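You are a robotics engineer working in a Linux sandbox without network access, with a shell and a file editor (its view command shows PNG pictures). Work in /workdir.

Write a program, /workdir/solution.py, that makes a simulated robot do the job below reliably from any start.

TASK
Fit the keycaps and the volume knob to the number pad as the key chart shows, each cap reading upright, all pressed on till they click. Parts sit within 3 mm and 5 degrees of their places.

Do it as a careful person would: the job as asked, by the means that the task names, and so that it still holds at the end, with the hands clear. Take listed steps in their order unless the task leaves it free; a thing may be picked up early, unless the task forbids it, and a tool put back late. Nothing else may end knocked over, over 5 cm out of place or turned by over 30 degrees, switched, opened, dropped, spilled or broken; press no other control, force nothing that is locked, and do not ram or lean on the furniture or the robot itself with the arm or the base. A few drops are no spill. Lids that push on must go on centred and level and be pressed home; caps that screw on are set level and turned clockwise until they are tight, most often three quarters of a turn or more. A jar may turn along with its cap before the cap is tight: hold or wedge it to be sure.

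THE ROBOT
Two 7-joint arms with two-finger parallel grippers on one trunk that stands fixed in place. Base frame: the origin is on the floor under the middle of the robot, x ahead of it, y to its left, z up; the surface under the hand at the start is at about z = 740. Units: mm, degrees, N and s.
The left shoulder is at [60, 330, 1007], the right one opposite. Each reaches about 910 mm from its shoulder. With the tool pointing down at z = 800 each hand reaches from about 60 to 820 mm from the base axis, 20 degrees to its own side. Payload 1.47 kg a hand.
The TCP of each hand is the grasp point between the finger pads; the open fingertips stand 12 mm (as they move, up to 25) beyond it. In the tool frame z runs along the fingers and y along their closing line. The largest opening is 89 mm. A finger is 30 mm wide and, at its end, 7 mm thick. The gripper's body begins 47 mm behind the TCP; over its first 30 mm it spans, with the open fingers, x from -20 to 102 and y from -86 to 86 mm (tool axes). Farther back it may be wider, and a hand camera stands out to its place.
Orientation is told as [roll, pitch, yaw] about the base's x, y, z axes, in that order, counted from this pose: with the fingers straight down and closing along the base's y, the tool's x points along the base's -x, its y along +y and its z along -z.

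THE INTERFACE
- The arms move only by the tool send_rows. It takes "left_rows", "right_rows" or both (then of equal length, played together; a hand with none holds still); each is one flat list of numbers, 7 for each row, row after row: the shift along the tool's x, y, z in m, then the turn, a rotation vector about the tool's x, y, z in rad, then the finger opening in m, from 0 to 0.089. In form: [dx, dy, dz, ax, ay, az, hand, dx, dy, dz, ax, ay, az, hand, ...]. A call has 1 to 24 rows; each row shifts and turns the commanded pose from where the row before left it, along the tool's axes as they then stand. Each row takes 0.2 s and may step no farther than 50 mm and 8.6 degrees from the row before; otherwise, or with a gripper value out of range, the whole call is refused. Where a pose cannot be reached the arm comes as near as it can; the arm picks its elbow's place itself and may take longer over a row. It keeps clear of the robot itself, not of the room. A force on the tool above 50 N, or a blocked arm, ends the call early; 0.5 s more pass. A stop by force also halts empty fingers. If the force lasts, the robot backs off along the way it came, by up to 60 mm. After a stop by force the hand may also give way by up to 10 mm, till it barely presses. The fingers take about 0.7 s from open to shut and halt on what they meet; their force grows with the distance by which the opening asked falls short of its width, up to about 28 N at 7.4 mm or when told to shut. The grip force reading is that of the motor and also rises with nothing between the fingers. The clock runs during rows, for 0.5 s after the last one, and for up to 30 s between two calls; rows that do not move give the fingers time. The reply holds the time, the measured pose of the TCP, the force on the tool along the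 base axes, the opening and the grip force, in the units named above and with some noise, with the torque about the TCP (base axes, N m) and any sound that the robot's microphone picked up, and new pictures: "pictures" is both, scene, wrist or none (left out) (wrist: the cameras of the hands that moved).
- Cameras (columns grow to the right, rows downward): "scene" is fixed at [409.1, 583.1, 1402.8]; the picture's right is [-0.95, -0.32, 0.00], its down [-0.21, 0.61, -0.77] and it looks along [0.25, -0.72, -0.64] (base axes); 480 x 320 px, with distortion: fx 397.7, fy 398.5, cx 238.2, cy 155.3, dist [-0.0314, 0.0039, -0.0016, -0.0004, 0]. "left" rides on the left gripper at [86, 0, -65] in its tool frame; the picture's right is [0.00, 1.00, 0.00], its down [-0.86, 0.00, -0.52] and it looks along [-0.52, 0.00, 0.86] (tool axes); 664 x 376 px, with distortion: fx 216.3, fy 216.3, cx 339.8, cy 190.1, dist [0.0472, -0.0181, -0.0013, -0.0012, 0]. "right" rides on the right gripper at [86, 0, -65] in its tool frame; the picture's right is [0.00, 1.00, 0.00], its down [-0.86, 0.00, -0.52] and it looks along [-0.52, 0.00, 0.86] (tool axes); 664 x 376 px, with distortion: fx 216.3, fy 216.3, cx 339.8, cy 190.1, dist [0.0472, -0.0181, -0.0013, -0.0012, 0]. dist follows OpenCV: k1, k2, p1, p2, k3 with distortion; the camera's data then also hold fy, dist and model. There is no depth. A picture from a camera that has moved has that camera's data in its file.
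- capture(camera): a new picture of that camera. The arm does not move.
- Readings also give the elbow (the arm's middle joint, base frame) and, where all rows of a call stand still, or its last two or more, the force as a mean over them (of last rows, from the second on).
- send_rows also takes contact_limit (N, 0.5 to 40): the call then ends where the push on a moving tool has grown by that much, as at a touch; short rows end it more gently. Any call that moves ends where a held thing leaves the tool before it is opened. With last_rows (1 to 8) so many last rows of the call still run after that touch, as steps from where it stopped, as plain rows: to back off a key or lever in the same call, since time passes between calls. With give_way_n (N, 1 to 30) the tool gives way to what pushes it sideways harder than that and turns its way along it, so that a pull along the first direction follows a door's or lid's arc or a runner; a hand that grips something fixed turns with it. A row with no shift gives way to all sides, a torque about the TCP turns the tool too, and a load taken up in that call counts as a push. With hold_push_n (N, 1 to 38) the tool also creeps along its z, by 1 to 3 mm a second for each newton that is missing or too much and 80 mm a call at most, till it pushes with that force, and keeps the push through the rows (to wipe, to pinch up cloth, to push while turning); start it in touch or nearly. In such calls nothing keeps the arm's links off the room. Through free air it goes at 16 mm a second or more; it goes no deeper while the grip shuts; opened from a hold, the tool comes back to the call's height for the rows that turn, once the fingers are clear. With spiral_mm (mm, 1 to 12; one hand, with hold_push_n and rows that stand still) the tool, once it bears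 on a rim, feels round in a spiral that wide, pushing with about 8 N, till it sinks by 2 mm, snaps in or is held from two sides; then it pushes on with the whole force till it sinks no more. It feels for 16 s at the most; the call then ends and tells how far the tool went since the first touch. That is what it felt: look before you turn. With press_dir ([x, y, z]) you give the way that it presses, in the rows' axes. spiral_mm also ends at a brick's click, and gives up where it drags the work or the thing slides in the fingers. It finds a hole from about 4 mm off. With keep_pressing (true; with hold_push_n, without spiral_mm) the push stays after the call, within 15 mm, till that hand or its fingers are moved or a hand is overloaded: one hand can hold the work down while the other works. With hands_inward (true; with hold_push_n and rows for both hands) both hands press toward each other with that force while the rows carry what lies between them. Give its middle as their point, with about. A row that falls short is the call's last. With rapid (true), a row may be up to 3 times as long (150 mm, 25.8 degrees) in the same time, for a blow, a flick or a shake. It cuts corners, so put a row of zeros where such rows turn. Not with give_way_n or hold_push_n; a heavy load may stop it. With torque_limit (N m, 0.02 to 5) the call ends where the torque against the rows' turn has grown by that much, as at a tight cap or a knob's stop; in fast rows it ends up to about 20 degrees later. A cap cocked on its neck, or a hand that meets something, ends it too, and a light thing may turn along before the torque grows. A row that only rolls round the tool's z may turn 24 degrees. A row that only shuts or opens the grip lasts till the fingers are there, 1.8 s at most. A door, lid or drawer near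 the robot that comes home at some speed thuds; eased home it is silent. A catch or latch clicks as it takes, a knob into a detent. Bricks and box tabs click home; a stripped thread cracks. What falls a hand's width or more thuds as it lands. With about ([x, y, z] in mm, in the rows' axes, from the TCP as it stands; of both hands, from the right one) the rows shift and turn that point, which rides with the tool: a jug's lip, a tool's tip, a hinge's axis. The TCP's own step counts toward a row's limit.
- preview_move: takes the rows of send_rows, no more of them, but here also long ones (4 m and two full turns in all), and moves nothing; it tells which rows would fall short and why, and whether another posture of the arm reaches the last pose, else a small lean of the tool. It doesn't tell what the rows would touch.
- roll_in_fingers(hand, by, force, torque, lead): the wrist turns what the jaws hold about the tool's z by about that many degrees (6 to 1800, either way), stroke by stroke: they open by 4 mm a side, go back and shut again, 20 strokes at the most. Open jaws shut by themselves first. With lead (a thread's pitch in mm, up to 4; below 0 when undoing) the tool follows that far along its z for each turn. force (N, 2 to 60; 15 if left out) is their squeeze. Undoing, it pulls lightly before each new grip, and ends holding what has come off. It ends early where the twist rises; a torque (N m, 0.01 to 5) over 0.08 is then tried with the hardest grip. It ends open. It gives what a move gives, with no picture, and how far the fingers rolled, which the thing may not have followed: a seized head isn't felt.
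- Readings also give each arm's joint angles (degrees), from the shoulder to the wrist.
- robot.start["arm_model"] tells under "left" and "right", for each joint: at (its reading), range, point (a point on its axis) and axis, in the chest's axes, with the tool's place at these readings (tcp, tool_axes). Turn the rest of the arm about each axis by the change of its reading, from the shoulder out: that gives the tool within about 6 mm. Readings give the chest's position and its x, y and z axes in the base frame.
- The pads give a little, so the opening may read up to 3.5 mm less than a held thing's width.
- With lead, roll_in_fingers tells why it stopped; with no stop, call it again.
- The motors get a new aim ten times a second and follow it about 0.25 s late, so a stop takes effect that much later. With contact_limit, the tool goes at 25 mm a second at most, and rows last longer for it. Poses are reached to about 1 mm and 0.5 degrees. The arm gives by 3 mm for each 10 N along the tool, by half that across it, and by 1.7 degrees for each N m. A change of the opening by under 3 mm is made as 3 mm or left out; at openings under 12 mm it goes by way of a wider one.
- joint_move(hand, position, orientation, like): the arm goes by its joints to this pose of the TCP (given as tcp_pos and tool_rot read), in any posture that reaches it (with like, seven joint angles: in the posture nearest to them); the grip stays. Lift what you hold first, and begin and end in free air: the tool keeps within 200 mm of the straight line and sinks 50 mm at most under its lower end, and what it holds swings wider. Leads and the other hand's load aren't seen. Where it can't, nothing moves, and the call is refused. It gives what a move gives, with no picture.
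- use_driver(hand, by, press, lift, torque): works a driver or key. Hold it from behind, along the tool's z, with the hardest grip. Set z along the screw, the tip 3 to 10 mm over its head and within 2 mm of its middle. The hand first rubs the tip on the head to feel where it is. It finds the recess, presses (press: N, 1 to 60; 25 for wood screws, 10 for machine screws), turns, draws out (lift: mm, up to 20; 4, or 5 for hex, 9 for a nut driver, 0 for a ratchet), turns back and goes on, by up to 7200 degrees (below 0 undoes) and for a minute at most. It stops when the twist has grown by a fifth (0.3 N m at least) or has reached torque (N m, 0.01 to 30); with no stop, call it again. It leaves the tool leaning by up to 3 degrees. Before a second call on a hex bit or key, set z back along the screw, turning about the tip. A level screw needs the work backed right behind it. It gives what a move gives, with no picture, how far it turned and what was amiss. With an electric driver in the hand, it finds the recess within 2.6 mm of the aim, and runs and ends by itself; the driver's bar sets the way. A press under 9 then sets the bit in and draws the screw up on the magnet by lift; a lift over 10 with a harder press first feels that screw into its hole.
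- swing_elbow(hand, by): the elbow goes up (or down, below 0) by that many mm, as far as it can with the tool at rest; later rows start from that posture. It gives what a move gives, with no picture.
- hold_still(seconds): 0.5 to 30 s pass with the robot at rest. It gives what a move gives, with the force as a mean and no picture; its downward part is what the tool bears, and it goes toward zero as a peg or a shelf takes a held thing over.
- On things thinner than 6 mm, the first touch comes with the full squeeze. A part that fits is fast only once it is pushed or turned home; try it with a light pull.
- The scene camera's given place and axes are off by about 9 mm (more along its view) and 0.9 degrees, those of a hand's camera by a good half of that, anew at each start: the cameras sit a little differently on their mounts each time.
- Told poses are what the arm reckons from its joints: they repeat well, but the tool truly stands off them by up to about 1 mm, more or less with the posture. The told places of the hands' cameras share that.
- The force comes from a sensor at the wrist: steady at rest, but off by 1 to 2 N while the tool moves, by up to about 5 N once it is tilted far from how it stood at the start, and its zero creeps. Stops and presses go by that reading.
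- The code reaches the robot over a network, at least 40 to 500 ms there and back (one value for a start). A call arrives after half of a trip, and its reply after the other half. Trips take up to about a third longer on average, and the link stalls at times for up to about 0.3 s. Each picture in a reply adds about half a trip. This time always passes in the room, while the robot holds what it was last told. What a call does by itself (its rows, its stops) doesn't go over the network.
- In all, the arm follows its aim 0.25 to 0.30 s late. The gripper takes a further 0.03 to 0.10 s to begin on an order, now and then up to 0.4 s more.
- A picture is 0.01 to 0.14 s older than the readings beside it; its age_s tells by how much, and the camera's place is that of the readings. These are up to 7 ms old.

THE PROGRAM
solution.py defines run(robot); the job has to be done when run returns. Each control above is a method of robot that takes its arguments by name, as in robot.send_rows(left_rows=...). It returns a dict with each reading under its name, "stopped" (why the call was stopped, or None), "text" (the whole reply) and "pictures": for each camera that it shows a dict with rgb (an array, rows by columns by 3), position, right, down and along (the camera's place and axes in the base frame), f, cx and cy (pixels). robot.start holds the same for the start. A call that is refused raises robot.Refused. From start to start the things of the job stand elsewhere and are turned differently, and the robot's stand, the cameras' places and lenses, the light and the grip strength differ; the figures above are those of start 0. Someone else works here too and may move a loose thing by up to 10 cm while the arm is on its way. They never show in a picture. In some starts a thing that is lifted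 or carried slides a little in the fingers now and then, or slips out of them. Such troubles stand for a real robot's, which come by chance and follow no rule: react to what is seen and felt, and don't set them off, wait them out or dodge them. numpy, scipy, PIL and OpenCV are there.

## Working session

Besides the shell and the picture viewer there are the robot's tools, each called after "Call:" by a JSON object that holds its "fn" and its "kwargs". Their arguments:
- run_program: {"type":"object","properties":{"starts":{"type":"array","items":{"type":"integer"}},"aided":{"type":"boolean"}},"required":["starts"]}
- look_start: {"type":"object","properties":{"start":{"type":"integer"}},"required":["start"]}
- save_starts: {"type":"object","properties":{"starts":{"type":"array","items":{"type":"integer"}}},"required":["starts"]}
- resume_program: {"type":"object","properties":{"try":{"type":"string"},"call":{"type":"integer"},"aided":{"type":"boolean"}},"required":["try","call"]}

Start 0 reads:
time: 0.0
left_tcp_pos: [444.9, 126.7, 1019.7]
left_tool_rot: [0.0, 0.0, 0.1]
left_contact_force: [0.0, 0.0, 0.0]
left_ft_torque: [0.0, 0.0, 0.0]
left_grip_width: 88.7
left_grip_force: 0.0
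left_joint angles: [40.6, -8.3, -12.0, 117.0, -1.8, 71.1, -150.6]
left_elbow: [72.9, 332.9, 1304.0]
right_tcp_pos: [386.8, -255.5, 1089.3]
right_tool_rot: [-0.3, -0.1, -0.1]
right_contact_force: [0.0, 0.0, 0.0]
right_ft_torque: [0.0, 0.0, 0.0]
right_grip_width: 88.7
right_grip_force: 0.1
right_joint angles: [75.1, -42.0, -41.1, 121.3, -26.4, 92.8, -139.1]
right_elbow: [50.1, -500.1, 1251.0]
chest position: [0.0, -0.1, 1006.9]
chest axes: [[1.0, 0.0004, 0.0], [-0.0004, 1.0, 0.0], [0.0, 0.0, 1.0]]
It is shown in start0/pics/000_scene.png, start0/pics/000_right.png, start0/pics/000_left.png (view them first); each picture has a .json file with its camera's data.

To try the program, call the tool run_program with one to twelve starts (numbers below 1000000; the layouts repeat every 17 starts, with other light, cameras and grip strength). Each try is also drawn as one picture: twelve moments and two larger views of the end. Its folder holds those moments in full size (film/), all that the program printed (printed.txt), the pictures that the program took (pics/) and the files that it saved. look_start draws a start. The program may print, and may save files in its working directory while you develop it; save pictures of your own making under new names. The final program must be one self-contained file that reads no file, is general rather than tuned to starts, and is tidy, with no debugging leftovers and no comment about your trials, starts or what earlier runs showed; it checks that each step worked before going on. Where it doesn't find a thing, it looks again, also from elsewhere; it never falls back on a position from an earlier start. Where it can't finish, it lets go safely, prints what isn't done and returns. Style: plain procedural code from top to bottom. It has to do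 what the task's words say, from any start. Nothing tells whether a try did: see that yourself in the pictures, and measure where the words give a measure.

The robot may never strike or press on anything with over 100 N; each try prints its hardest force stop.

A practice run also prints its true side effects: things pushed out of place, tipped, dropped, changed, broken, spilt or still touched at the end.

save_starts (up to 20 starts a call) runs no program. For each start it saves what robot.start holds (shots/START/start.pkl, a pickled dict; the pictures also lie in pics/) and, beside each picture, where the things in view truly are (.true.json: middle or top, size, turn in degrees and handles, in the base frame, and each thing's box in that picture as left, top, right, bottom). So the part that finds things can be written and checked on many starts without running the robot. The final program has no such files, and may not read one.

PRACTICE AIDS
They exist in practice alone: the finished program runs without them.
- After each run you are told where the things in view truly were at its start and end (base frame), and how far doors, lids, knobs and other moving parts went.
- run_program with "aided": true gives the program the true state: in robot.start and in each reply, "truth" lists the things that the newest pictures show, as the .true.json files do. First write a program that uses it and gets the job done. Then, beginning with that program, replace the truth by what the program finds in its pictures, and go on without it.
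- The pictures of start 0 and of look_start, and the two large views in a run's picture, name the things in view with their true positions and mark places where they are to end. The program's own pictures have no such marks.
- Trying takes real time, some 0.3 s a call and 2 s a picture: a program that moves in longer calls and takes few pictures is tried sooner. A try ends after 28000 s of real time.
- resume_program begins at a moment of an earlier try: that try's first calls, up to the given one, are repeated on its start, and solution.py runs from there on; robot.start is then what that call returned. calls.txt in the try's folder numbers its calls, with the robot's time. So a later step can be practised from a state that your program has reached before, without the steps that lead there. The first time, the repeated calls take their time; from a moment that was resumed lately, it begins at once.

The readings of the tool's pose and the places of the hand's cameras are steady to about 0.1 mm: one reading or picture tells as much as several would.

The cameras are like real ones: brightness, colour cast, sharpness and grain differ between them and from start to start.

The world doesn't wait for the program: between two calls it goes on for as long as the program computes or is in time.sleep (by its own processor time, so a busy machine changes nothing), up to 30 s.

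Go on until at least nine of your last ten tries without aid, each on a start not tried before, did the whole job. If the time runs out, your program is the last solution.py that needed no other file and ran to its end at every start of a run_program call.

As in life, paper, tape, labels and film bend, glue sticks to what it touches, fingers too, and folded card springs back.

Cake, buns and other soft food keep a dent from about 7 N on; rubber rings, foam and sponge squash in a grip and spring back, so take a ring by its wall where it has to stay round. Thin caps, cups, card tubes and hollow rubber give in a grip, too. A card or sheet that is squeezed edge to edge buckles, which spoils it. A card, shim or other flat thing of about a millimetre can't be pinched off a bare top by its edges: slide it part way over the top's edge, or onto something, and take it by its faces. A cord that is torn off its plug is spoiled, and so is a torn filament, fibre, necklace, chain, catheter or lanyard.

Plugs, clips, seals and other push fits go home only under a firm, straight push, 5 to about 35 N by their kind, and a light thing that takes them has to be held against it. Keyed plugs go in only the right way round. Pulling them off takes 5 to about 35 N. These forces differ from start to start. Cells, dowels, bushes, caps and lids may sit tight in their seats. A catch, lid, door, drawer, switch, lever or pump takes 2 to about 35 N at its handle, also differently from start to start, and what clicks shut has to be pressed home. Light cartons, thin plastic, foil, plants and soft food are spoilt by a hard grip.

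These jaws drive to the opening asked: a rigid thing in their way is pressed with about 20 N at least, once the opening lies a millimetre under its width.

```bash
cd /workdir; ls -laR . | head -50; cat start0/pics/*.json
```

```text
.:
total 16
drwxr-xr-x  4 agent agent 4096 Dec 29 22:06 .
drwxr-xr-x 22 root  root  4096 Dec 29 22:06 ..
drwxr-xr-x  2 agent agent 4096 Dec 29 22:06 pics
drwxr-xr-x  3 agent agent 4096 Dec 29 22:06 start0

./pics:
total 8
drwxr-xr-x 2 agent agent 4096 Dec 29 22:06 .
drwxr-xr-x 4 agent agent 4096 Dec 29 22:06 ..

./start0:
total 12
drwxr-xr-x 3 agent agent 4096 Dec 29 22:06 .
drwxr-xr-x 4 agent agent 4096 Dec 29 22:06 ..
drwxr-xr-x 2 agent agent 4096 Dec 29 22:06 pics

./start0/pics:
total 916
drwxr-xr-x 2 agent agent   4096 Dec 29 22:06 .
drwxr-xr-x 3 agent agent   4096 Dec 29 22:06 ..
-rw-r--r-- 1 agent agent    272 Jan  1  1970 000_left.json
-rw-r--r-- 1 agent agent 311124 Jan  1  1970 000_left.png
-rw-r--r-- 1 agent agent    274 Jan  1  1970 000_right.json
-rw-r--r-- 1 agent agent 388562 Jan  1  1970 000_right.png
-rw-r--r-- 1 agent agent    276 Jan  1  1970 000_scene.json
-rw-r--r-- 1 agent agent 213288 Jan  1  1970 000_scene.png
{"position": [358.7, 125.6, 1085.1], "right": [-0.0011, 1.0, -0.0001], "down": [0.8566, 0.001, 0.5161], "along": [0.5161, 0.0004, -0.8566], "f": 216.3, "cx": 339.8, "cy": 190.1, "fy": 216.3, "dist": [0.0472, -0.0181, -0.0013, -0.0012, 0], "model": "radial", "age_s": 0.05}{"position": [300.6, -255.3, 1153.9], "right": [0.0017, 1.0, -0.005], "down": [0.8557, 0.0011, 0.5175], "along": [0.5175, -0.0053, -0.8557], "f": 216.3, "cx": 339.8, "cy": 190.1, "fy": 216.3, "dist": [0.0472, -0.0181, -0.0013, -0.0012, 0], "model": "radial", "age_s": 0.035}{"position": [409.1, 583.1, 1402.8], "right": [-0.9465, -0.3227, 0.0], "down":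 [-0.2077, 0.6092, -0.7653], "along": [0.247, -0.7243, -0.6437], "f": 397.7, "cx": 238.2, "cy": 155.3, "fy": 398.5, "dist": [-0.0314, 0.0039, -0.0016, -0.0004, 0], "model": "radial", "age_s": 0.098}
```

View /workdir/start0/pics/000_scene.png

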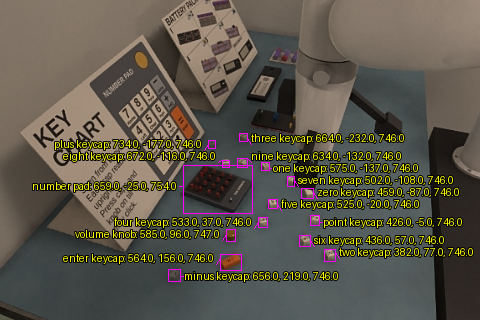

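View /workdir/start0/pics/000_right.png

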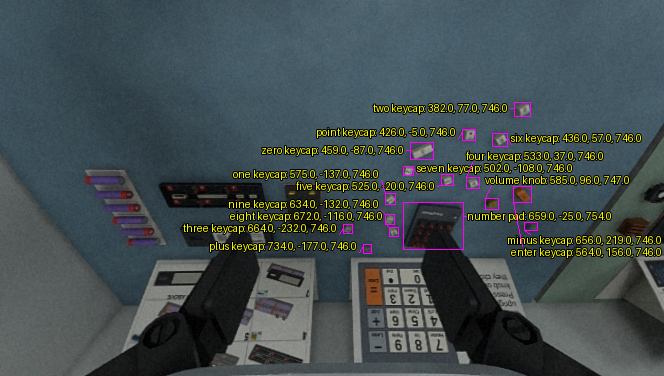

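View /workdir/start0/pics/000_left.png

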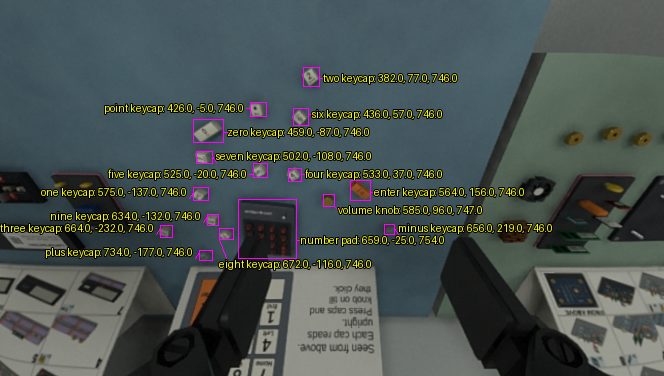

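Call:
{"fn": "save_starts", "kwargs": {"starts": [0,1,2,3,4,5,6,7,8,9,10,11,12,13,14,15,16]}}

```text
shots/0: start.pkl, pics/000_scene.true.json, pics/000_right.true.json, pics/000_left.true.json
shots/1: start.pkl, pics/000_scene.true.json, pics/000_right.true.json, pics/000_left.true.json
shots/2: start.pkl, pics/000_scene.true.json, pics/000_right.true.json, pics/000_left.true.json
shots/3: start.pkl, pics/000_scene.true.json, pics/000_right.true.json, pics/000_left.true.json
shots/4: start.pkl, pics/000_scene.true.json, pics/000_right.true.json, pics/000_left.true.json
shots/5: start.pkl, pics/000_scene.true.json, pics/000_right.true.json, pics/000_left.true.json
shots/6: start.pkl, pics/000_scene.true.json, pics/000_right.true.json, pics/000_left.true.json
shots/7: start.pkl, pics/000_scene.true.json, pics/000_right.true.json, pics/000_left.true.json
shots/8: start.pkl, pics/000_scene.true.json, pics/000_right.true.json, pics/000_left.true.json
shots/9: start.pkl, pics/000_scene.true.json, pics/000_right.true.json, pics/000_left.true.json
shots/10: start.pkl, pics/000_scene.true.json, pics/000_right.true.json, pics/000_left.true.json
shots/11: start.pkl, pics/000_scene.true.json, pics/000_right.true.json, pics/000_left.true.json
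shots/12: start.pkl, pics/000_scene.true.json, pics/000_right.true.json, pics/000_left.true.json
shots/13: start.pkl, pics/000_scene.true.json, pics/000_right.true.json, pics/000_left.true.json
shots/14: start.pkl, pics/000_scene.true.json, pics/000_right.true.json, pics/000_left.true.json
shots/15: start.pkl, pics/000_scene.true.json, pics/000_right.true.json, pics/000_left.true.json
shots/16: start.pkl, pics/000_scene.true.json, pics/000_right.true.json, pics/000_left.true.json
```

```bash
cd /workdir; nproc; free -g; python3 -c "
import cv2, numpy, scipy, PIL, sys; print(sys.version, cv2.__version__, numpy.__version__, scipy.__version__, PIL.__version__)"; pip list 2>/dev/null; fc-list | head -30; which gcc g++
```

```text
2
               total        used        free      shared  buff/cache   available
Mem:               3           0           3           0           0           3
Swap:              0           0           0
3.13.15 (main, Aug  5 2026, 12:25:43) [GCC 15.3.0] 4.12.0 2.3.5 1.16.1 12.3.0bash: fc-list: command not found
which: no gcc in (/usr/local/sbin:/usr/local/bin:/usr/sbin:/usr/bin:/sbin:/bin)
which: no g++ in (/usr/local/sbin:/usr/local/bin:/usr/sbin:/usr/bin:/sbin:/bin)
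```

```bash
cd /workdir; ls shots/0 shots/0/pics; cat shots/0/pics/000_left.true.json; echo; python3 -c "
import pickle
d=pickle.load(open('shots/0/start.pkl','rb'))
for k,v in d.items():
    if k=='pictures':
        for c,p in v.items(): print(c,{a:(b if a!='rgb' else b.shape) for a,b in p.items()})
    else: print(k,v)
"
```

```text
shots/0:
pics
start.pkl

shots/0/pics:
000_left.json
000_left.png
000_left.true.json
000_right.json
000_right.png
000_right.true.json
000_scene.json
000_scene.png
000_scene.true.json
{"time_s": 0.0, "things": [{"name": "number pad", "centre": [659.0, -25.0, 754.0], "size": [102.0, 132.0, 28.0], "yaw": 83.0, "tilt": 0, "foot_top_z": [740.0, 768.0], "box": [238, 199, 296, 258]}, {"name": "volume knob", "centre": [585.0, 96.0, 747.0], "size": [20.0, 20.0, 15.0], "yaw": 93.0, "tilt": 0, "foot_top_z": [740.0, 755.0], "box": [323, 194, 334, 206]}, {"name": "seven keycap", "centre": [502.0, -108.0, 746.0], "size": [17.0, 17.0, 12.0], "yaw": 176.0, "tilt": 0, "foot_top_z": [740.0, 752.0], "box": [196, 151, 212, 163]}, {"name": "eight keycap", "centre": [672.0, -116.0, 746.0], "size": [17.0, 17.0, 12.0], "yaw": -67.0, "tilt": 0, "foot_top_z": [740.0, 752.0], "box": [219, 228, 233, 239]}, {"name": "nine keycap", "centre": [634.0, -132.0, 746.0], "size": [17.0, 17.0, 12.0], "yaw": -16.0, "tilt": 0, "foot_top_z": [740.0, 752.0], "box": [207, 214, 218, 225]}, {"name": "minus keycap", "centre": [656.0, 219.0, 746.0], "size": [17.0, 17.0, 12.0], "yaw": 86.0, "tilt": 0, "foot_top_z": [740.0, 752.0], "box": [384, 224, 394, 234]}, {"name": "four keycap", "centre": [533.0, 37.0, 746.0], "size": [17.0, 17.0, 12.0], "yaw": 122.0, "tilt": 0, "foot_top_z": [740.0, 752.0], "box": [288, 168, 301, 181]}, {"name": "five keycap", "centre": [525.0, -20.0, 746.0], "size":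 [17.0, 17.0, 12.0], "yaw": -153.0, "tilt": 0, "foot_top_z": [740.0, 752.0], "box": [253, 163, 267, 177]}, {"name": "six keycap", "centre": [436.0, 57.0, 746.0], "size": [17.0, 17.0, 12.0], "yaw": -48.0, "tilt": 0, "foot_top_z": [740.0, 752.0], "box": [293, 108, 308, 125]}, {"name": "plus keycap", "centre": [734.0, -177.0, 746.0], "size": [17.0, 17.0, 12.0], "yaw": 30.0, "tilt": 0, "foot_top_z": [740.0, 752.0], "box": [199, 250, 212, 260]}, {"name": "one keycap", "centre": [575.0, -137.0, 746.0], "size": [17.0, 17.0, 12.0], "yaw": -133.0, "tilt": 0, "foot_top_z": [740.0, 752.0], "box": [193, 187, 208, 200]}, {"name": "two keycap", "centre": [382.0, 77.0, 746.0], "size": [17.0, 17.0, 12.0], "yaw": 124.0, "tilt": 0, "foot_top_z": [740.0, 752.0], "box": [303, 67, 319, 86]}, {"name": "three keycap", "centre": [664.0, -232.0, 746.0], "size": [17.0, 17.0, 12.0], "yaw": 153.0, "tilt": 0, "foot_top_z": [740.0, 752.0], "box": [160, 225, 172, 237]}, {"name": "enter keycap", "centre": [564.0, 156.0, 746.0], "size": [17.0, 39.0, 12.0], "yaw": -42.0, "tilt": 0, "foot_top_z": [740.0, 752.0], "box": [350, 180, 370, 200]}, {"name": "zero keycap", "centre": [459.0, -87.0, 746.0], "size": [39.0, 17.0, 12.0], "yaw": 119.0, "tilt": 0, "foot_top_z": [740.0, 752.0], "box": [193, 119, 223, 142]}, {"name": "point keycap", "centre": [426.0, -5.0, 746.0], "size": [17.0, 17.0, 12.0], "yaw": 95.0, "tilt": 0, "foot_top_z": [740.0, 752.0], "box": [250, 102, 266, 116]}]}
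stopped None
text time: 0.0
left_tcp_pos: [444.9, 126.7, 1019.7]
left_tool_rot: [0.0, 0.0, 0.1]
left_contact_force: [0.0, 0.0, 0.0]
left_ft_torque: [0.0, 0.0, 0.0]
left_grip_width: 88.7
left_grip_force: 0.0
left_joint angles: [40.6, -8.3, -12.0, 117.0, -1.8, 71.1, -150.6]
left_elbow: [72.9, 332.9, 1304.0]
right_tcp_pos: [386.8, -255.5, 1089.3]
right_tool_rot: [-0.3, -0.1, -0.1]
right_contact_force: [0.0, 0.0, 0.0]
right_ft_torque: [0.0, 0.0, 0.0]
right_grip_width: 88.7
right_grip_force: 0.1
right_joint angles: [75.1, -42.0, -41.1, 121.3, -26.4, 92.8, -139.1]
right_elbow: [50.1, -500.1, 1251.0]
chest position: [0.0, -0.1, 1006.9]
chest axes: [[1.0, 0.0004, 0.0], [-0.0004, 1.0, 0.0], [0.0, 0.0, 1.0]]
time 0.0
left_tcp_pos [444.9, 126.7, 1019.7]
left_tool_rot [0.0, 0.0, 0.1]
left_contact_force [0.0, 0.0, 0.0]
left_ft_torque [0.0, 0.0, 0.0]
left_grip_width 88.7
left_grip_force 0.0
left_joint angles [40.6, -8.3, -12.0, 117.0, -1.8, 71.1, -150.6]
left_elbow [72.9, 332.9, 1304.0]
right_tcp_pos [386.8, -255.5, 1089.3]
right_tool_rot [-0.3, -0.1, -0.1]
right_contact_force [0.0, 0.0, 0.0]
right_ft_torque [0.0, 0.0, 0.0]
right_grip_width 88.7
right_grip_force 0.1
right_joint angles [75.1, -42.0, -41.1, 121.3, -26.4, 92.8, -139.1]
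right_elbow [50.1, -500.1, 1251.0]
chest position [0.0, -0.1, 1006.9]
chest axes [[1.0, 0.0004, 0.0], [-0.0004, 1.0, 0.0], [0.0, 0.0, 1.0]]
scene {'position': array([ 409.1,  583.1, 1402.8]), 'right': array([-0.9465, -0.3227,  0.    ]), 'down': array([-0.2077,  0.6092, -0.7653]), 'along': array([ 0.247 , -0.7243, -0.6437]), 'f': 397.7, 'cx': 238.2, 'cy': 155.3, 'fy': 398.5, 'dist': array([-0.0314,  0.0039, -0.0016, -0.0004,  0.    ]), 'model': 'radial', 'age_s': 0.098, 'rgb': (320, 480, 3)}
right {'position': array([ 300.6, -255.3, 1153.9]), 'right': array([ 0.0017,  1.    , -0.005 ]), 'down': array([0.8557, 0.0011, 0.5175]), 'along': array([ 0.5175, -0.0053, -0.8557]), 'f': 216.3, 'cx': 339.8, 'cy': 190.1, 'fy': 216.3, 'dist': array([ 0.0472, -0.0181, -0.0013, -0.0012,  0.    ]), 'model': 'radial', 'age_s': 0.035, 'rgb': (376, 664, 3)}
left {'position': array([ 358.7,  125.6, 1085.1]), 'right': array([-1.1e-03,  1.0e+00, -1.0e-04]), 'down': array([0.8566, 0.001 , 0.5161]), 'along': array([ 5.161e-01,  4.000e-04, -8.566e-01]), 'f': 216.3, 'cx': 339.8, 'cy': 190.1, 'fy': 216.3, 'dist': array([ 0.0472, -0.0181, -0.0013, -0.0012,  0.    ]), 'model': 'radial', 'age_s': 0.05, 'rgb': (376, 664, 3)}
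arm_model {'left': {'at': [40.65, -8.31, -12.01, 117.03, -1.79, 71.14, -150.58], 'range': [[-175.0, 175.0], [-116.0, 118.0], [-175.0, 175.0], [-3.0, 181.0], [-175.0, 175.0], [-95.0, 178.0], [-175.0, 175.0]], 'point': [[60.0, 330.0, 0.0], [60.0, 330.0, 0.0], [27.9, 357.6, 289.9], [73.5, 332.8, 297.3], [379.1, 163.8, 259.8], [379.1, 163.8, 259.8], [445.3, 126.5, 162.7]], 'axis': [[0.0, 0.0, -1.0], [0.6514, 0.7588, 0.0], [0.1096, -0.0941, -0.9895], [0.4809, 0.8762, -0.0301], [-0.8247, 0.4638, 0.3237], [0.49, 0.8717, -0.0004], [0.0006, 0.0001, 1.0]], 'slides': [False, False, False, False, False, False, False], 'tcp': [445.2, 126.5, 12.9], 'tool_axes': [[-1.0, -0.0014, 0.0006], [-0.0014, 1.0, -0.0001], [-0.0006, -0.0001, -1.0]]}, 'right': {'at': [75.05, -42.04, -41.06, 121.28, -26.38, 92.77, -139.06], 'range': [[-175.0, 175.0], [-116.0, 118.0], [-175.0, 175.0], [-3.0, 181.0], [-175.0, 175.0], [-95.0, 178.0], [-175.0, 175.0]], 'point': [[60.0, -330.0, 0.0], [60.0, -330.0, 0.0], [9.4, -519.6, 217.6], [50.3, -500.1, 244.1], [329.0, -304.1, 329.3], [329.0, -304.1, 329.3], [386.5, -254.9, 232.1]], 'axis': [[0.0, 0.0, 1.0], [-0.9662, 0.2579, 0.0], [-0.1727, -0.647, 0.7427], [-0.6027, 0.6658, 0.4398], [0.7555, 0.6536, 0.0459], [-0.6541, 0.7564, -0.0044], [0.001, -0.005, -1.0]], 'slides': [False, False, False, False, False, False, False], 'tcp': [386.7, -255.6, 82.4], 'tool_axes': [[-1.0, 0.0015, -0.001], [0.0015, 1.0, -0.005], [0.001, -0.005, -1.0]]}}
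```

```bash
cd /workdir; mkdir -p v; python3 -c "
import cv2,numpy as np
for n,rng in enumerate([range(0,6),range(6,12),range(12,17)]):
    ims=[cv2.resize(cv2.imread(f'shots/{i}/pics/000_scene.png'),None,fx=1.4,fy=1.4,interpolation=cv2.INTER_CUBIC) for i in rng]
    while len(ims)<6: ims.append(ims[0]*0)
    cv2.imwrite(f'v/sc{n}.png',np.vstack([np.hstack(ims[0:2]),np.hstack(ims[2:4]),np.hstack(ims[4:6])]))
"
```

```text
(no output)
```

View /workdir/v/sc0.png

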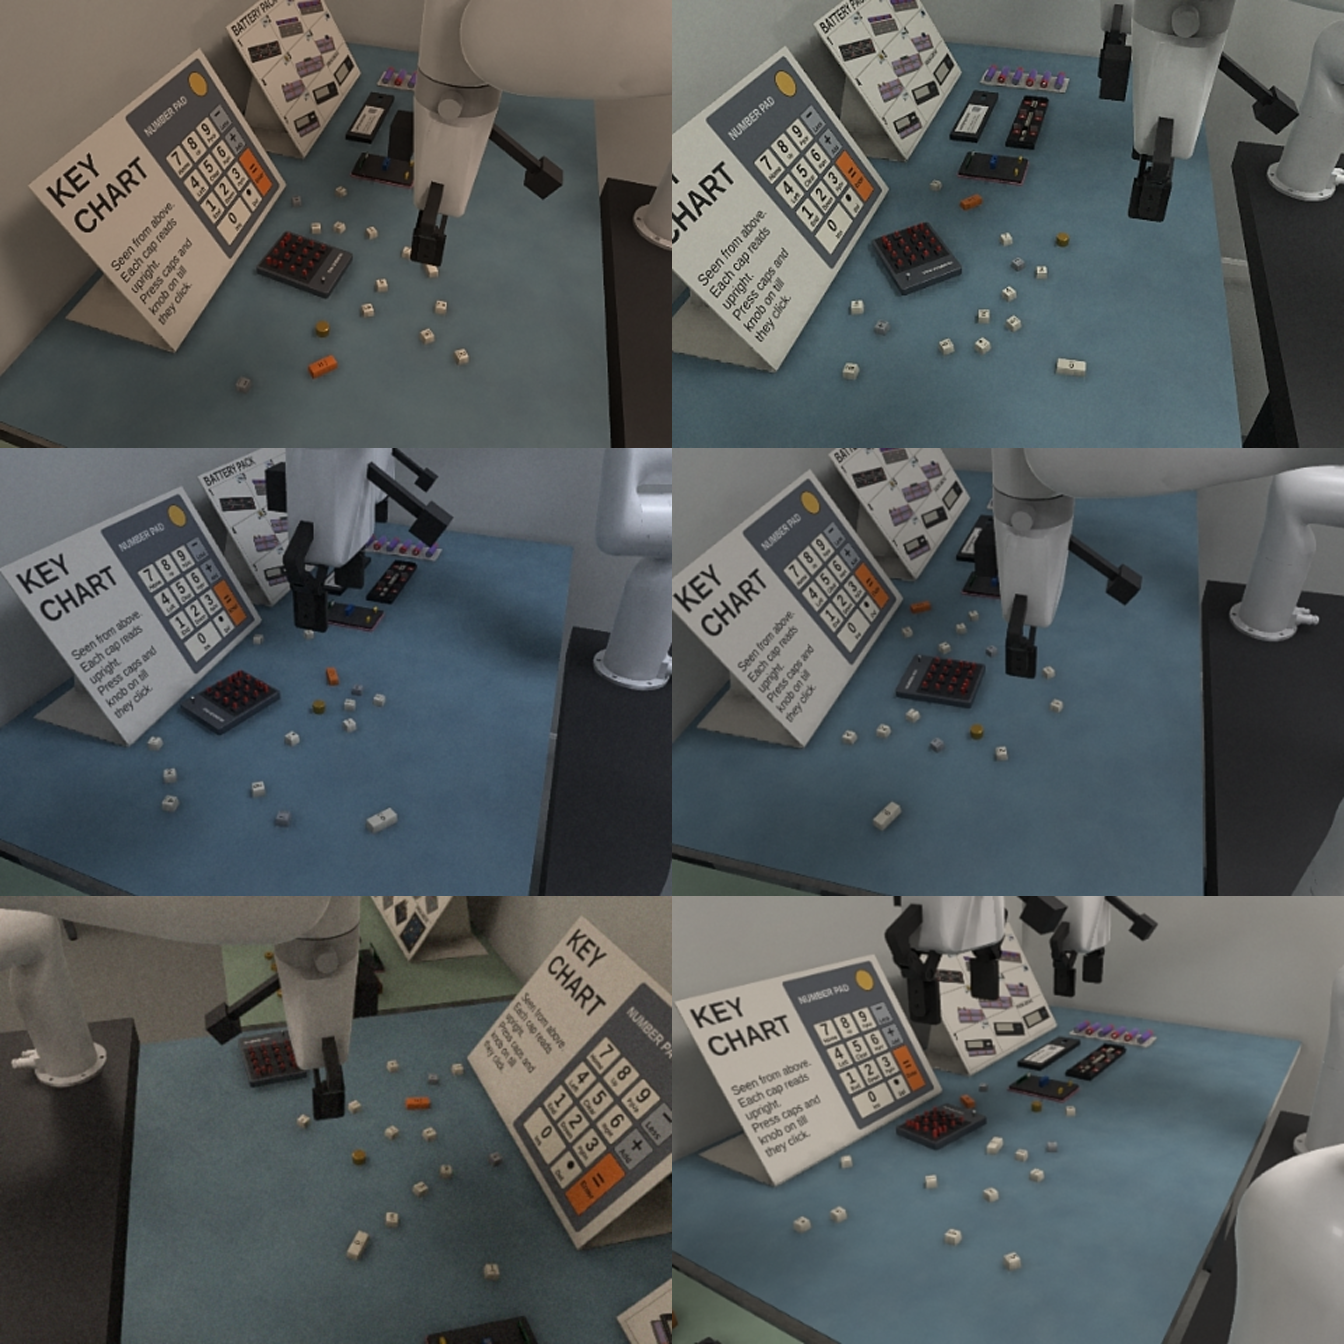

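View /workdir/v/sc1.png

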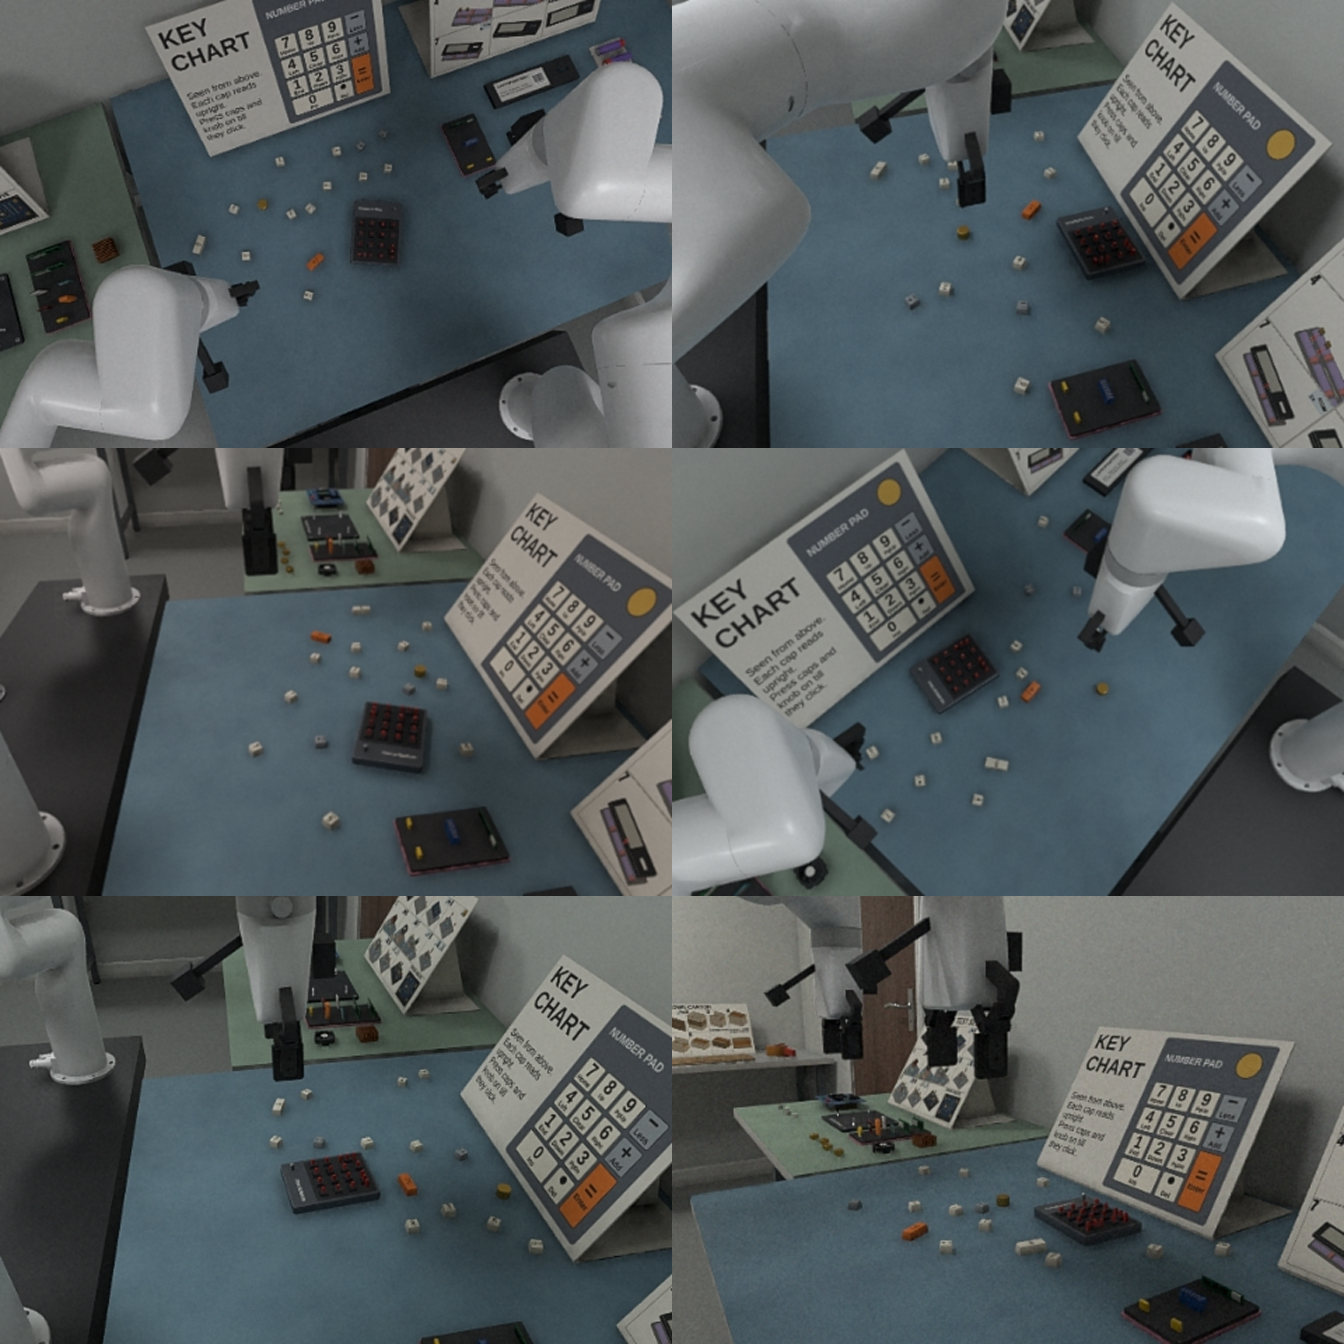

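View /workdir/v/sc2.png

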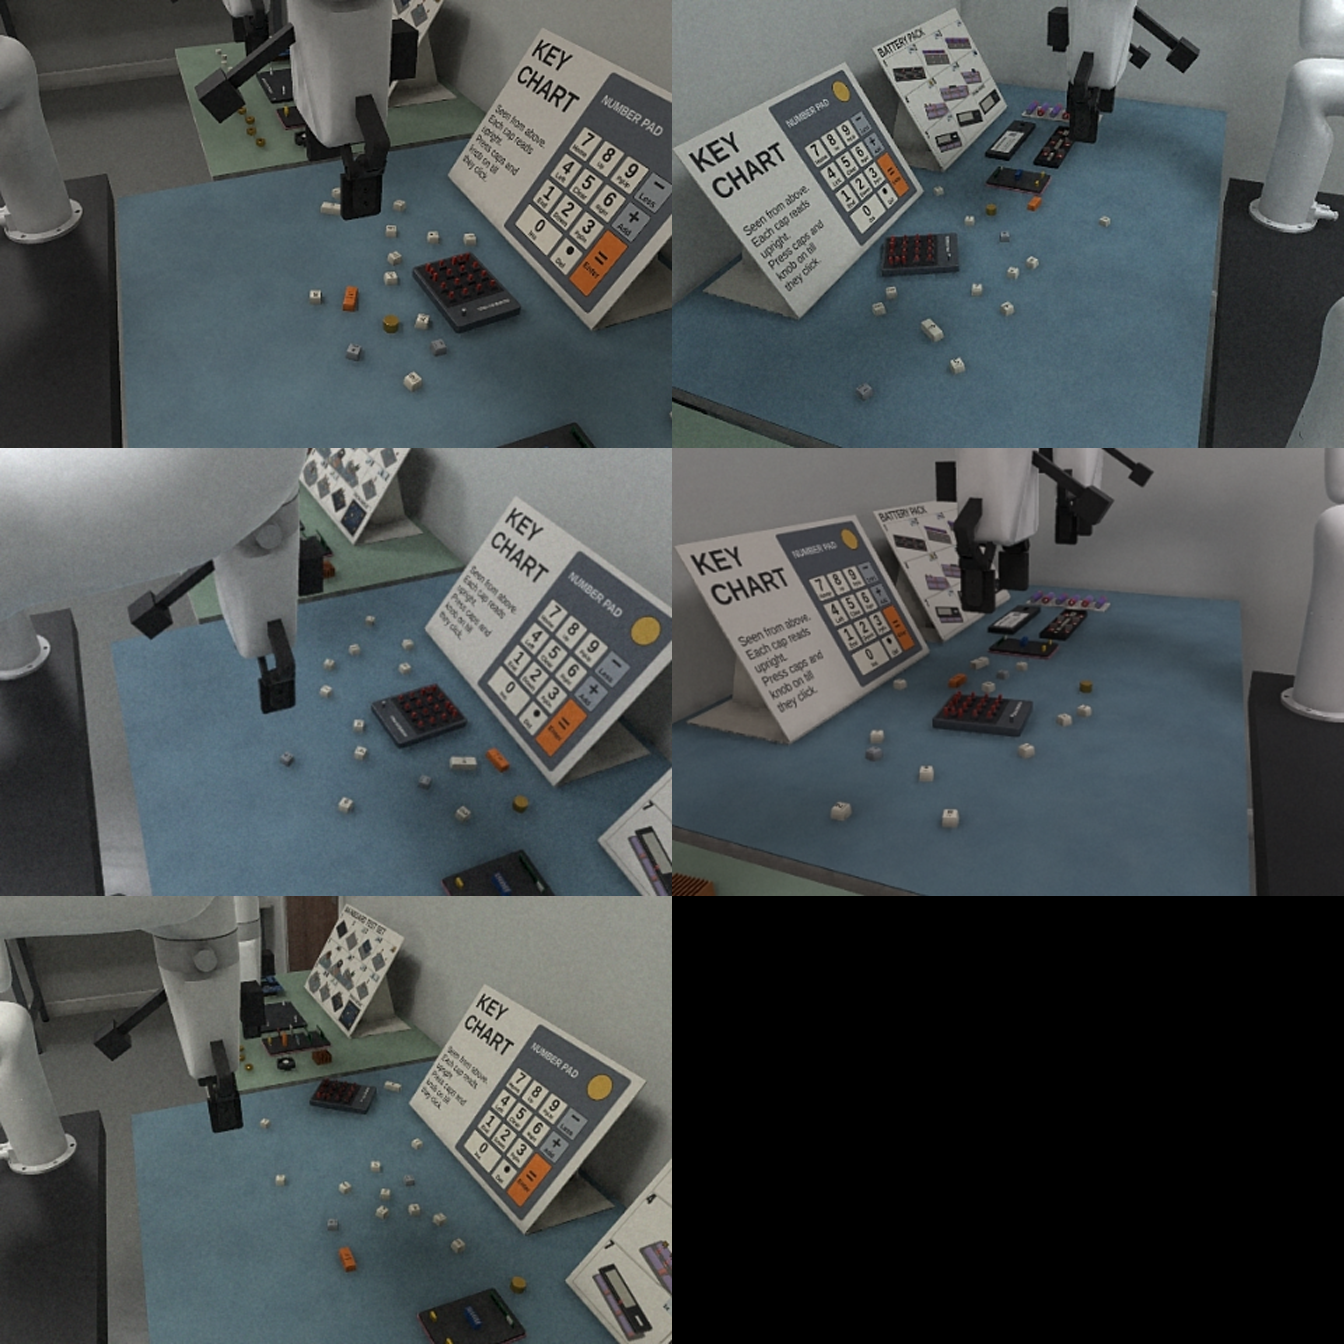

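```bash
cd /workdir; python3 -c "
import json,pickle,numpy as np
for i in range(17):
    T={}
    for c in ['scene','left','right']:
        for t in json.load(open(f'shots/{i}/pics/000_{c}.true.json'))['things']: T[t['name']]=t
    d=pickle.load(open(f'shots/{i}/start.pkl','rb'))
    P=np.array([t['centre'] for n,t in T.items() if n!='number pad'])
    D=np.linalg.norm(P[:,None,:2]-P[None,:,:2],axis=2)+np.eye(len(P))*1e3
    p=T['number pad']
    print(i,len(T),p['centre'],p['yaw'],p['size'],'x',P[:,0].min(),P[:,0].max(),'y',P[:,1].min(),P[:,1].max(),'mind',D.min().round(),'dpad',np.linalg.norm(P[:,:2]-p['centre'][:2],axis=1).min().round(),set(t['tilt'] for t in T.values()),T['one keycap']['size'],d['left_tcp_pos'],d['right_tcp_pos'],d['chest position'],d['pictures']['left']['f'],d['pictures']['left']['rgb'].shape)
"
```

```text
0 16 [659.0, -25.0, 754.0] 83.0 [102.0, 132.0, 28.0] x 382.0 734.0 y -232.0 219.0 mind 41.0 dpad 92.0 {0} [17.0, 17.0, 12.0] [444.9, 126.7, 1019.7] [386.8, -255.5, 1089.3] [0.0, -0.1, 1006.9] 216.3 (376, 664, 3)
1 16 [715.0, 48.0, 754.0] 42.0 [102.0, 132.0, 28.0] x 446.0 764.0 y -149.0 279.0 mind 40.0 dpad 132.0 {0} [17.0, 17.0, 12.0] [399.6, 233.8, 1074.5] [450.5, -105.3, 1048.1] [-0.1, -0.2, 1007.1] 216.3 (376, 664, 3)
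2 16 [675.0, 18.0, 754.0] -20.0 [102.0, 132.0, 28.0] x 366.0 731.0 y -231.0 243.0 mind 45.0 dpad 142.0 {0} [17.0, 17.0, 12.0] [424.6, 184.4, 1057.9] [529.6, -239.3, 980.4] [0.0, -0.1, 1007.1] 216.3 (376, 664, 3)
3 16 [615.0, -18.0, 754.0] -89.0 [102.0, 132.0, 28.0] x 413.0 727.0 y -222.0 264.0 mind 48.0 dpad 92.0 {0} [17.0, 17.0, 12.0] [420.7, 191.9, 1027.0] [427.6, -177.7, 1077.3] [0.0, -0.1, 1006.9] 216.3 (376, 664, 3)
4 16 [421.0, 269.0, 754.0] 5.0 [102.0, 132.0, 28.0] x 453.0 743.0 y -229.0 202.0 mind 53.0 dpad 178.0 {0} [17.0, 17.0, 12.0] [365.7, 283.6, 1089.3] [448.0, -117.4, 1013.1] [-0.1, -0.1, 1006.9] 216.3 (376, 664, 3)
5 16 [673.0, -85.0, 754.0] 172.0 [102.0, 132.0, 28.0] x 376.0 729.0 y -271.0 250.0 mind 49.0 dpad 114.0 {0} [17.0, 17.0, 12.0] [410.3, 214.0, 1074.7] [442.4, -137.0, 1019.5] [0.0, -0.2, 1007.0] 216.3 (376, 664, 3)
6 16 [491.0, -173.0, 754.0] -115.0 [102.0, 132.0, 28.0] x 421.0 709.0 y -268.0 180.0 mind 41.0 dpad 124.0 {0} [17.0, 17.0, 12.0] [442.7, 137.0, 1022.6] [460.7, -356.4, 1039.8] [0.1, 0.1, 1007.0] 216.3 (376, 664, 3)
7 16 [702.0, -177.0, 754.0] 2.0 [102.0, 132.0, 28.0] x 381.0 700.0 y -390.0 123.0 mind 53.0 dpad 132.0 {0} [17.0, 17.0, 12.0] [435.8, 156.0, 1045.8] [468.7, -229.7, 994.0] [-0.0, -0.2, 1007.1] 216.3 (376, 664, 3)
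8 16 [572.0, -191.0, 754.0] 160.0 [102.0, 132.0, 28.0] x 364.0 725.0 y -336.0 206.0 mind 49.0 dpad 110.0 {0} [17.0, 17.0, 12.0] [444.0, 131.0, 1057.9] [392.2, -246.2, 1090.5] [0.0, 0.1, 1006.9] 216.3 (376, 664, 3)
9 16 [622.0, -37.0, 754.0] -14.0 [102.0, 132.0, 28.0] x 401.0 710.0 y -391.0 221.0 mind 37.0 dpad 104.0 {0} [17.0, 17.0, 12.0] [558.5, 240.0, 993.7] [426.6, -178.7, 1024.5] [-0.0, -0.2, 1006.9] 216.3 (376, 664, 3)
10 16 [485.0, -106.0, 754.0] 94.0 [102.0, 132.0, 28.0] x 416.0 737.0 y -286.0 182.0 mind 56.0 dpad 102.0 {0} [17.0, 17.0, 12.0] [434.8, 159.2, 1064.2] [414.3, -204.6, 1033.0] [-0.1, 0.1, 1007.1] 216.3 (376, 664, 3)
11 16 [717.0, 21.0, 754.0] -3.0 [102.0, 132.0, 28.0] x 449.0 804.0 y -153.0 374.0 mind 41.0 dpad 125.0 {0} [17.0, 17.0, 12.0] [455.8, 304.3, 988.8] [448.7, -111.4, 1012.5] [0.0, 0.0, 1007.0] 216.3 (376, 664, 3)
12 16 [649.0, -57.0, 754.0] -176.0 [102.0, 132.0, 28.0] x 445.0 715.0 y -182.0 247.0 mind 44.0 dpad 90.0 {0} [17.0, 17.0, 12.0] [419.1, 196.0, 1048.7] [418.7, -197.2, 1063.1] [0.0, 0.0, 1007.1] 216.3 (376, 664, 3)
13 16 [672.0, 39.0, 754.0] 116.0 [102.0, 132.0, 28.0] x 389.0 743.0 y -199.0 340.0 mind 42.0 dpad 110.0 {0} [17.0, 17.0, 12.0] [372.1, 123.5, 1079.8] [454.0, -199.5, 980.3] [0.0, 0.0, 1007.0] 216.3 (376, 664, 3)
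14 16 [697.0, -64.0, 754.0] 93.0 [102.0, 132.0, 28.0] x 461.0 770.0 y -281.0 210.0 mind 56.0 dpad 105.0 {0} [17.0, 17.0, 12.0] [443.7, 131.3, 1039.4] [394.4, -241.6, 1086.1] [-0.1, -0.1, 1007.1] 216.3 (376, 664, 3)
15 16 [553.0, -103.0, 754.0] 97.0 [102.0, 132.0, 28.0] x 415.0 736.0 y -327.0 189.0 mind 46.0 dpad 114.0 {0} [17.0, 17.0, 12.0] [446.8, 119.7, 995.8] [453.5, -220.9, 1010.1] [0.1, -0.0, 1007.1] 216.3 (376, 664, 3)
16 16 [693.0, 324.0, 754.0] -127.0 [102.0, 132.0, 28.0] x 481.0 819.0 y -253.0 328.0 mind 45.0 dpad 126.0 {0} [17.0, 17.0, 12.0] [473.1, 248.4, 998.5] [369.8, -129.5, 1082.8] [-0.0, 0.0, 1007.1] 216.3 (376, 664, 3)
```

```bash
cd /workdir; mkdir -p dev; cat > dev/base0.py <<'EOF'
import numpy as np, cv2, pickle, json
from scipy.spatial.transform import Rotation as Rot

R0 = np.diag([-1.0, 1.0, -1.0])
def rot_of(rpy):
    return Rot.from_euler('xyz', rpy, degrees=True).as_matrix() @ R0

class S: pass

def init(robot):
    S.robot = robot; S.last = robot.start
    S.cmd = {h: [np.array(robot.start[h+'_tcp_pos'], float), rot_of(robot.start[h+'_tool_rot']), 88.7] for h in ('left','right')}
    S.n = 0

def sync(h):
    S.cmd[h][0] = np.array(S.last[h+'_tcp_pos'], float); S.cmd[h][1] = rot_of(S.last[h+'_tool_rot'])

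def rows_to(h, p, R, w, step=45.0, ang=8.0, minrows=1):
    p0, Ra, w0 = S.cmd[h]
    rv = Rot.from_matrix(Ra.T @ R).as_rotvec()
    n = int(max(minrows, np.ceil(np.linalg.norm(p-p0)/step), np.ceil(np.degrees(np.linalg.norm(rv))/ang)))
    rows = []; Rc = Ra
    for i in range(n):
        d = Rc.T @ ((p-p0)/n)
        rows.append(list(d/1000)+list(rv/n)+[w/1000])
        Rc = Rc @ Rot.from_rotvec(rv/n).as_matrix()
    return rows

def move(h, p=None, rpy=None, w=None, step=45.0, pictures='none', minrows=1, **kw):
    p = S.cmd[h][0] if p is None else np.array(p, float)
    R = S.cmd[h][1] if rpy is None else rot_of(rpy)
    w = S.cmd[h][2] if w is None else w
    rows = rows_to(h, p, R, w, step, minrows=minrows)
    for i in range(0, len(rows), 24):
        flat = [float(x) for r in rows[i:i+24] for x in r]
        S.last = S.robot.send_rows(**{h+'_rows': flat}, pictures=pictures if i+24 >= len(rows) else 'none', **kw)
        if S.last['stopped']: break
    S.cmd[h] = [p, R, w]
    r = S.last
    print('t%.1f'%r['time'], h, 'cmd', np.round(p,1), 'got', r[h+'_tcp_pos'], r[h+'_tool_rot'], 'F', r[h+'_contact_force'], 'T', r[h+'_ft_torque'], 'w', r[h+'_grip_width'], r[h+'_grip_force'], 'stop', r['stopped'])
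    extra = [l for l in r['text'].split('\n') if not l.startswith(('time','left_','right_','chest'))]
    if extra: print('   ', extra)
    if r['stopped']: sync(h)
    return r

def snap(h, tag=''):
    r = S.robot.capture(camera=h)
    pickle.dump({'pic': r['pictures'][h], 'last': {k:v for k,v in S.last.items() if k!='pictures'}, 'truth': r.get('truth')}, open('snap_%03d_%s.pkl'%(S.n,tag),'wb'))
    S.n += 1
    return r
EOF
cat > dev/ex1.py <<'EOF'

def run(robot):
    init(robot)
    print(robot.start['truth'])
    T = {t['name']: t for t in robot.start['truth']}
    pad = np.array(T['number pad']['centre'])
    move('left', [pad[0]-30, pad[1], 900], [0,0,0]); r=snap('left'); print(r.keys(), r['text'])
    move('left', [pad[0]+20, pad[1], 830], [0,0,0]); snap('left')
    move('left', [pad[0]+30, pad[1], 795], [0,0,-7]); snap('left')
    move('left', [pad[0]-20, pad[1], 795], [0,0,-7]); snap('left')
    move('left', [pad[0]-20, pad[1], 795], [0,0,-7], w=0); snap('left')
    move('left', [pad[0]-20, pad[1], 795], [0,0,-7], w=17); snap('left')
    move('left', [pad[0]-20, pad[1]+20, 850], [0,0,-97], w=89)
    move('left', [pad[0], pad[1]-30, 795], [0,0,-97], w=89); snap('left')
    move('left', [pad[0], pad[1]+20, 795], [0,0,-97], w=89); snap('left')
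    move('left', [pad[0], pad[1]+20, 850], [0,0,0], w=89)
    for n in ['volume knob','minus keycap','enter keycap','five keycap','six keycap','zero keycap','two keycap']:
        c = T[n]['centre']
        move('left', [c[0]+65, c[1], 790], [0,0,0]); snap('left')
    print(r['text'])
EOF
cat dev/base0.py dev/ex1.py > solution.py
```

```text
(no output)
```

Call:
{"fn": "run_program", "kwargs": {"starts": [0], "aided": true}}

```text
start 0: the program ran to its end; ended at 36 s after 32 calls; force stops 0; side effects: none; picture: runs/002_start0/film.png
truly, at the start (base frame, mm): number pad middle [659.0, -25.0, 754.0], turned 83.0 degrees; volume knob middle [585.0, 96.0, 747.0], turned 93.0 degrees; seven keycap middle [502.0, -108.0, 746.0], turned 176.0 degrees; eight keycap middle [672.0, -116.0, 746.0], turned -67.0 degrees; nine keycap middle [634.0, -132.0, 746.0], turned -16.0 degrees; minus keycap middle [656.0, 219.0, 746.0], turned 86.0 degrees; four keycap middle [533.0, 37.0, 746.0], turned 122.0 degrees; five keycap middle [525.0, -20.0, 746.0], turned -153.0 degrees; six keycap middle [436.0, 57.0, 746.0], turned -48.0 degrees; plus keycap middle [734.0, -177.0, 746.0], turned 30.0 degrees; one keycap middle [575.0, -137.0, 746.0], turned -133.0 degrees; two keycap middle [382.0, 77.0, 746.0], turned 124.0 degrees; three keycap middle [664.0, -232.0, 746.0], turned 153.0 degrees; enter keycap middle [564.0, 156.0, 746.0], turned -42.0 degrees; zero keycap middle [459.0, -87.0, 746.0], turned 119.0 degrees; point keycap middle [426.0, -5.0, 746.0], turned 95.0 degrees
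truly, at the end (base frame, mm): number pad middle [659.0, -25.0, 754.0], turned 83.0 degrees; volume knob middle [585.0, 96.0, 747.0], turned 93.0 degrees; seven keycap middle [502.0, -108.0, 746.0], turned 176.0 degrees; eight keycap middle [672.0, -116.0, 746.0], turned -67.0 degrees; nine keycap middle [634.0, -132.0, 746.0], turned -16.0 degrees; minus keycap middle [656.0, 219.0, 746.0], turned 86.0 degrees; four keycap middle [533.0, 37.0, 746.0], turned 122.0 degrees; five keycap middle [525.0, -20.0, 746.0], turned -153.0 degrees; six keycap middle [436.0, 57.0, 746.0], turned -48.0 degrees; plus keycap middle [734.0, -177.0, 746.0], turned 30.0 degrees; one keycap middle [575.0, -137.0, 746.0], turned -133.0 degrees; three keycap middle [664.0, -232.0, 746.0], turned 153.0 degrees; enter keycap middle [564.0, 156.0, 746.0], turned -42.0 degrees; zero keycap middle [459.0, -87.0, 746.0], turned 119.0 degrees; point keycap middle [426.0, -5.0, 746.0], turned 95.0 degrees; contact block middle [600.0, -335.0, 755.0], turned -90.0 degrees
] T [0.0, 0.02, 0.0] w 88.3 0.0 stop None
    ['left hand out of reach, approached as far as the arm can: row 7 (row 7: joint 7 at its end (1 is at the shoulder); short by 4.0 mm and 6.0 degrees)', "left joints allow a turn about the tool's z of: [0.0, -350.0]"]
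t14.9 left cmd [659. -55. 795.] got [641.2, -15.4, 820.5] [0.0, 0.1, -53.3] F [0.1, -0.1, 0.0] T [0.01, 0.01, -0.01] w 88.3 0.0 stop None
    ['left hand out of reach, approached as far as the arm can: row 1 (row 1: joint 7 at its end (1 is at the shoulder); short by 35.0 mm and 0.0 degrees)', "left joints allow a turn about the tool's z of: [0.0, -350.0]"]
t16.6 left cmd [659.  -5. 795.] got [606.4, 20.5, 820.1] [0.1, 0.0, -53.3] F [0.0, -0.3, -0.3] T [0.04, 0.0, 0.0] w 88.3 0.1 stop None
    ["left joints allow a turn about the tool's z of: [0.0, -340.0]"]
t20.3 left cmd [659.  -5. 850.] got [607.0, 20.9, 875.0] [-0.1, -0.2, 43.9] F [-0.1, -0.1, -0.1] T [0.02, -0.01, 0.0] w 88.3 0.1 stop None
    ["left joints allow a turn about the tool's z of: [100.0, -250.0]"]
t21.8 left cmd [650.  96. 790.] got [530.1, 87.7, 815.2] [-0.2, 0.1, 43.8] F [0.2, -0.1, 0.1] T [0.0, 0.03, 0.0] w 88.3 0.2 stop None
    ["left joints allow a turn about the tool's z of: [110.0, -240.0]"]
t23.7 left cmd [721. 219. 790.] got [496.2, 225.7, 814.9] [-0.3, 0.1, 43.7] F [0.1, -0.5, 0.1] T [0.09, 0.0, -0.01] w 88.3 0.1 stop None
    ["left joints allow a turn about the tool's z of: [100.0, -250.0]"]
t25.4 left cmd [629. 156. 790.] got [473.8, 117.1, 815.0] [0.1, 0.0, 43.9] F [0.2, 0.0, 0.2] T [0.0, 0.02, 0.0] w 88.3 0.1 stop None
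    ["left joints allow a turn about the tool's z of: [110.0, -230.0]"]
t28.3 left cmd [590. -20. 790.] got [568.1, -36.8, 814.9] [-0.1, 0.1, 43.8] F [0.1, -0.2, 0.2] T [0.03, 0.01, -0.01] w 88.3 0.1 stop None
    ["left joints allow a turn about the tool's z of: [110.0, -240.0]"]
t30.9 left cmd [501.  57. 790.] got [449.6, -43.0, 814.6] [0.0, 0.0, 43.8] F [0.1, 0.0, 0.1] T [0.01, 0.02, 0.0] w 88.3 0.0 stop None
    ["left joints allow a turn about the tool's z of: [120.0, -220.0]"]
t33.0 left cmd [524. -87. 790.] got [565.9, -132.1, 815.8] [0.0, 0.1, 43.7] F [-0.2, -0.3, -0.1] T [0.03, -0.01, 0.0] w 88.3 0.1 stop None
    ["left joints allow a turn about the tool's z of: [100.0, -240.0]"]
t35.2 left cmd [447.  77. 790.] got [397.1, -65.8, 814.9] [-0.1, 0.0, 43.8] F [0.1, -0.4, 0.0] T [0.06, 0.02, 0.0] w 88.3 0.0 stop None
    ["left joints allow a turn about the tool's z of: [130.0, -210.0]"]
taken
```

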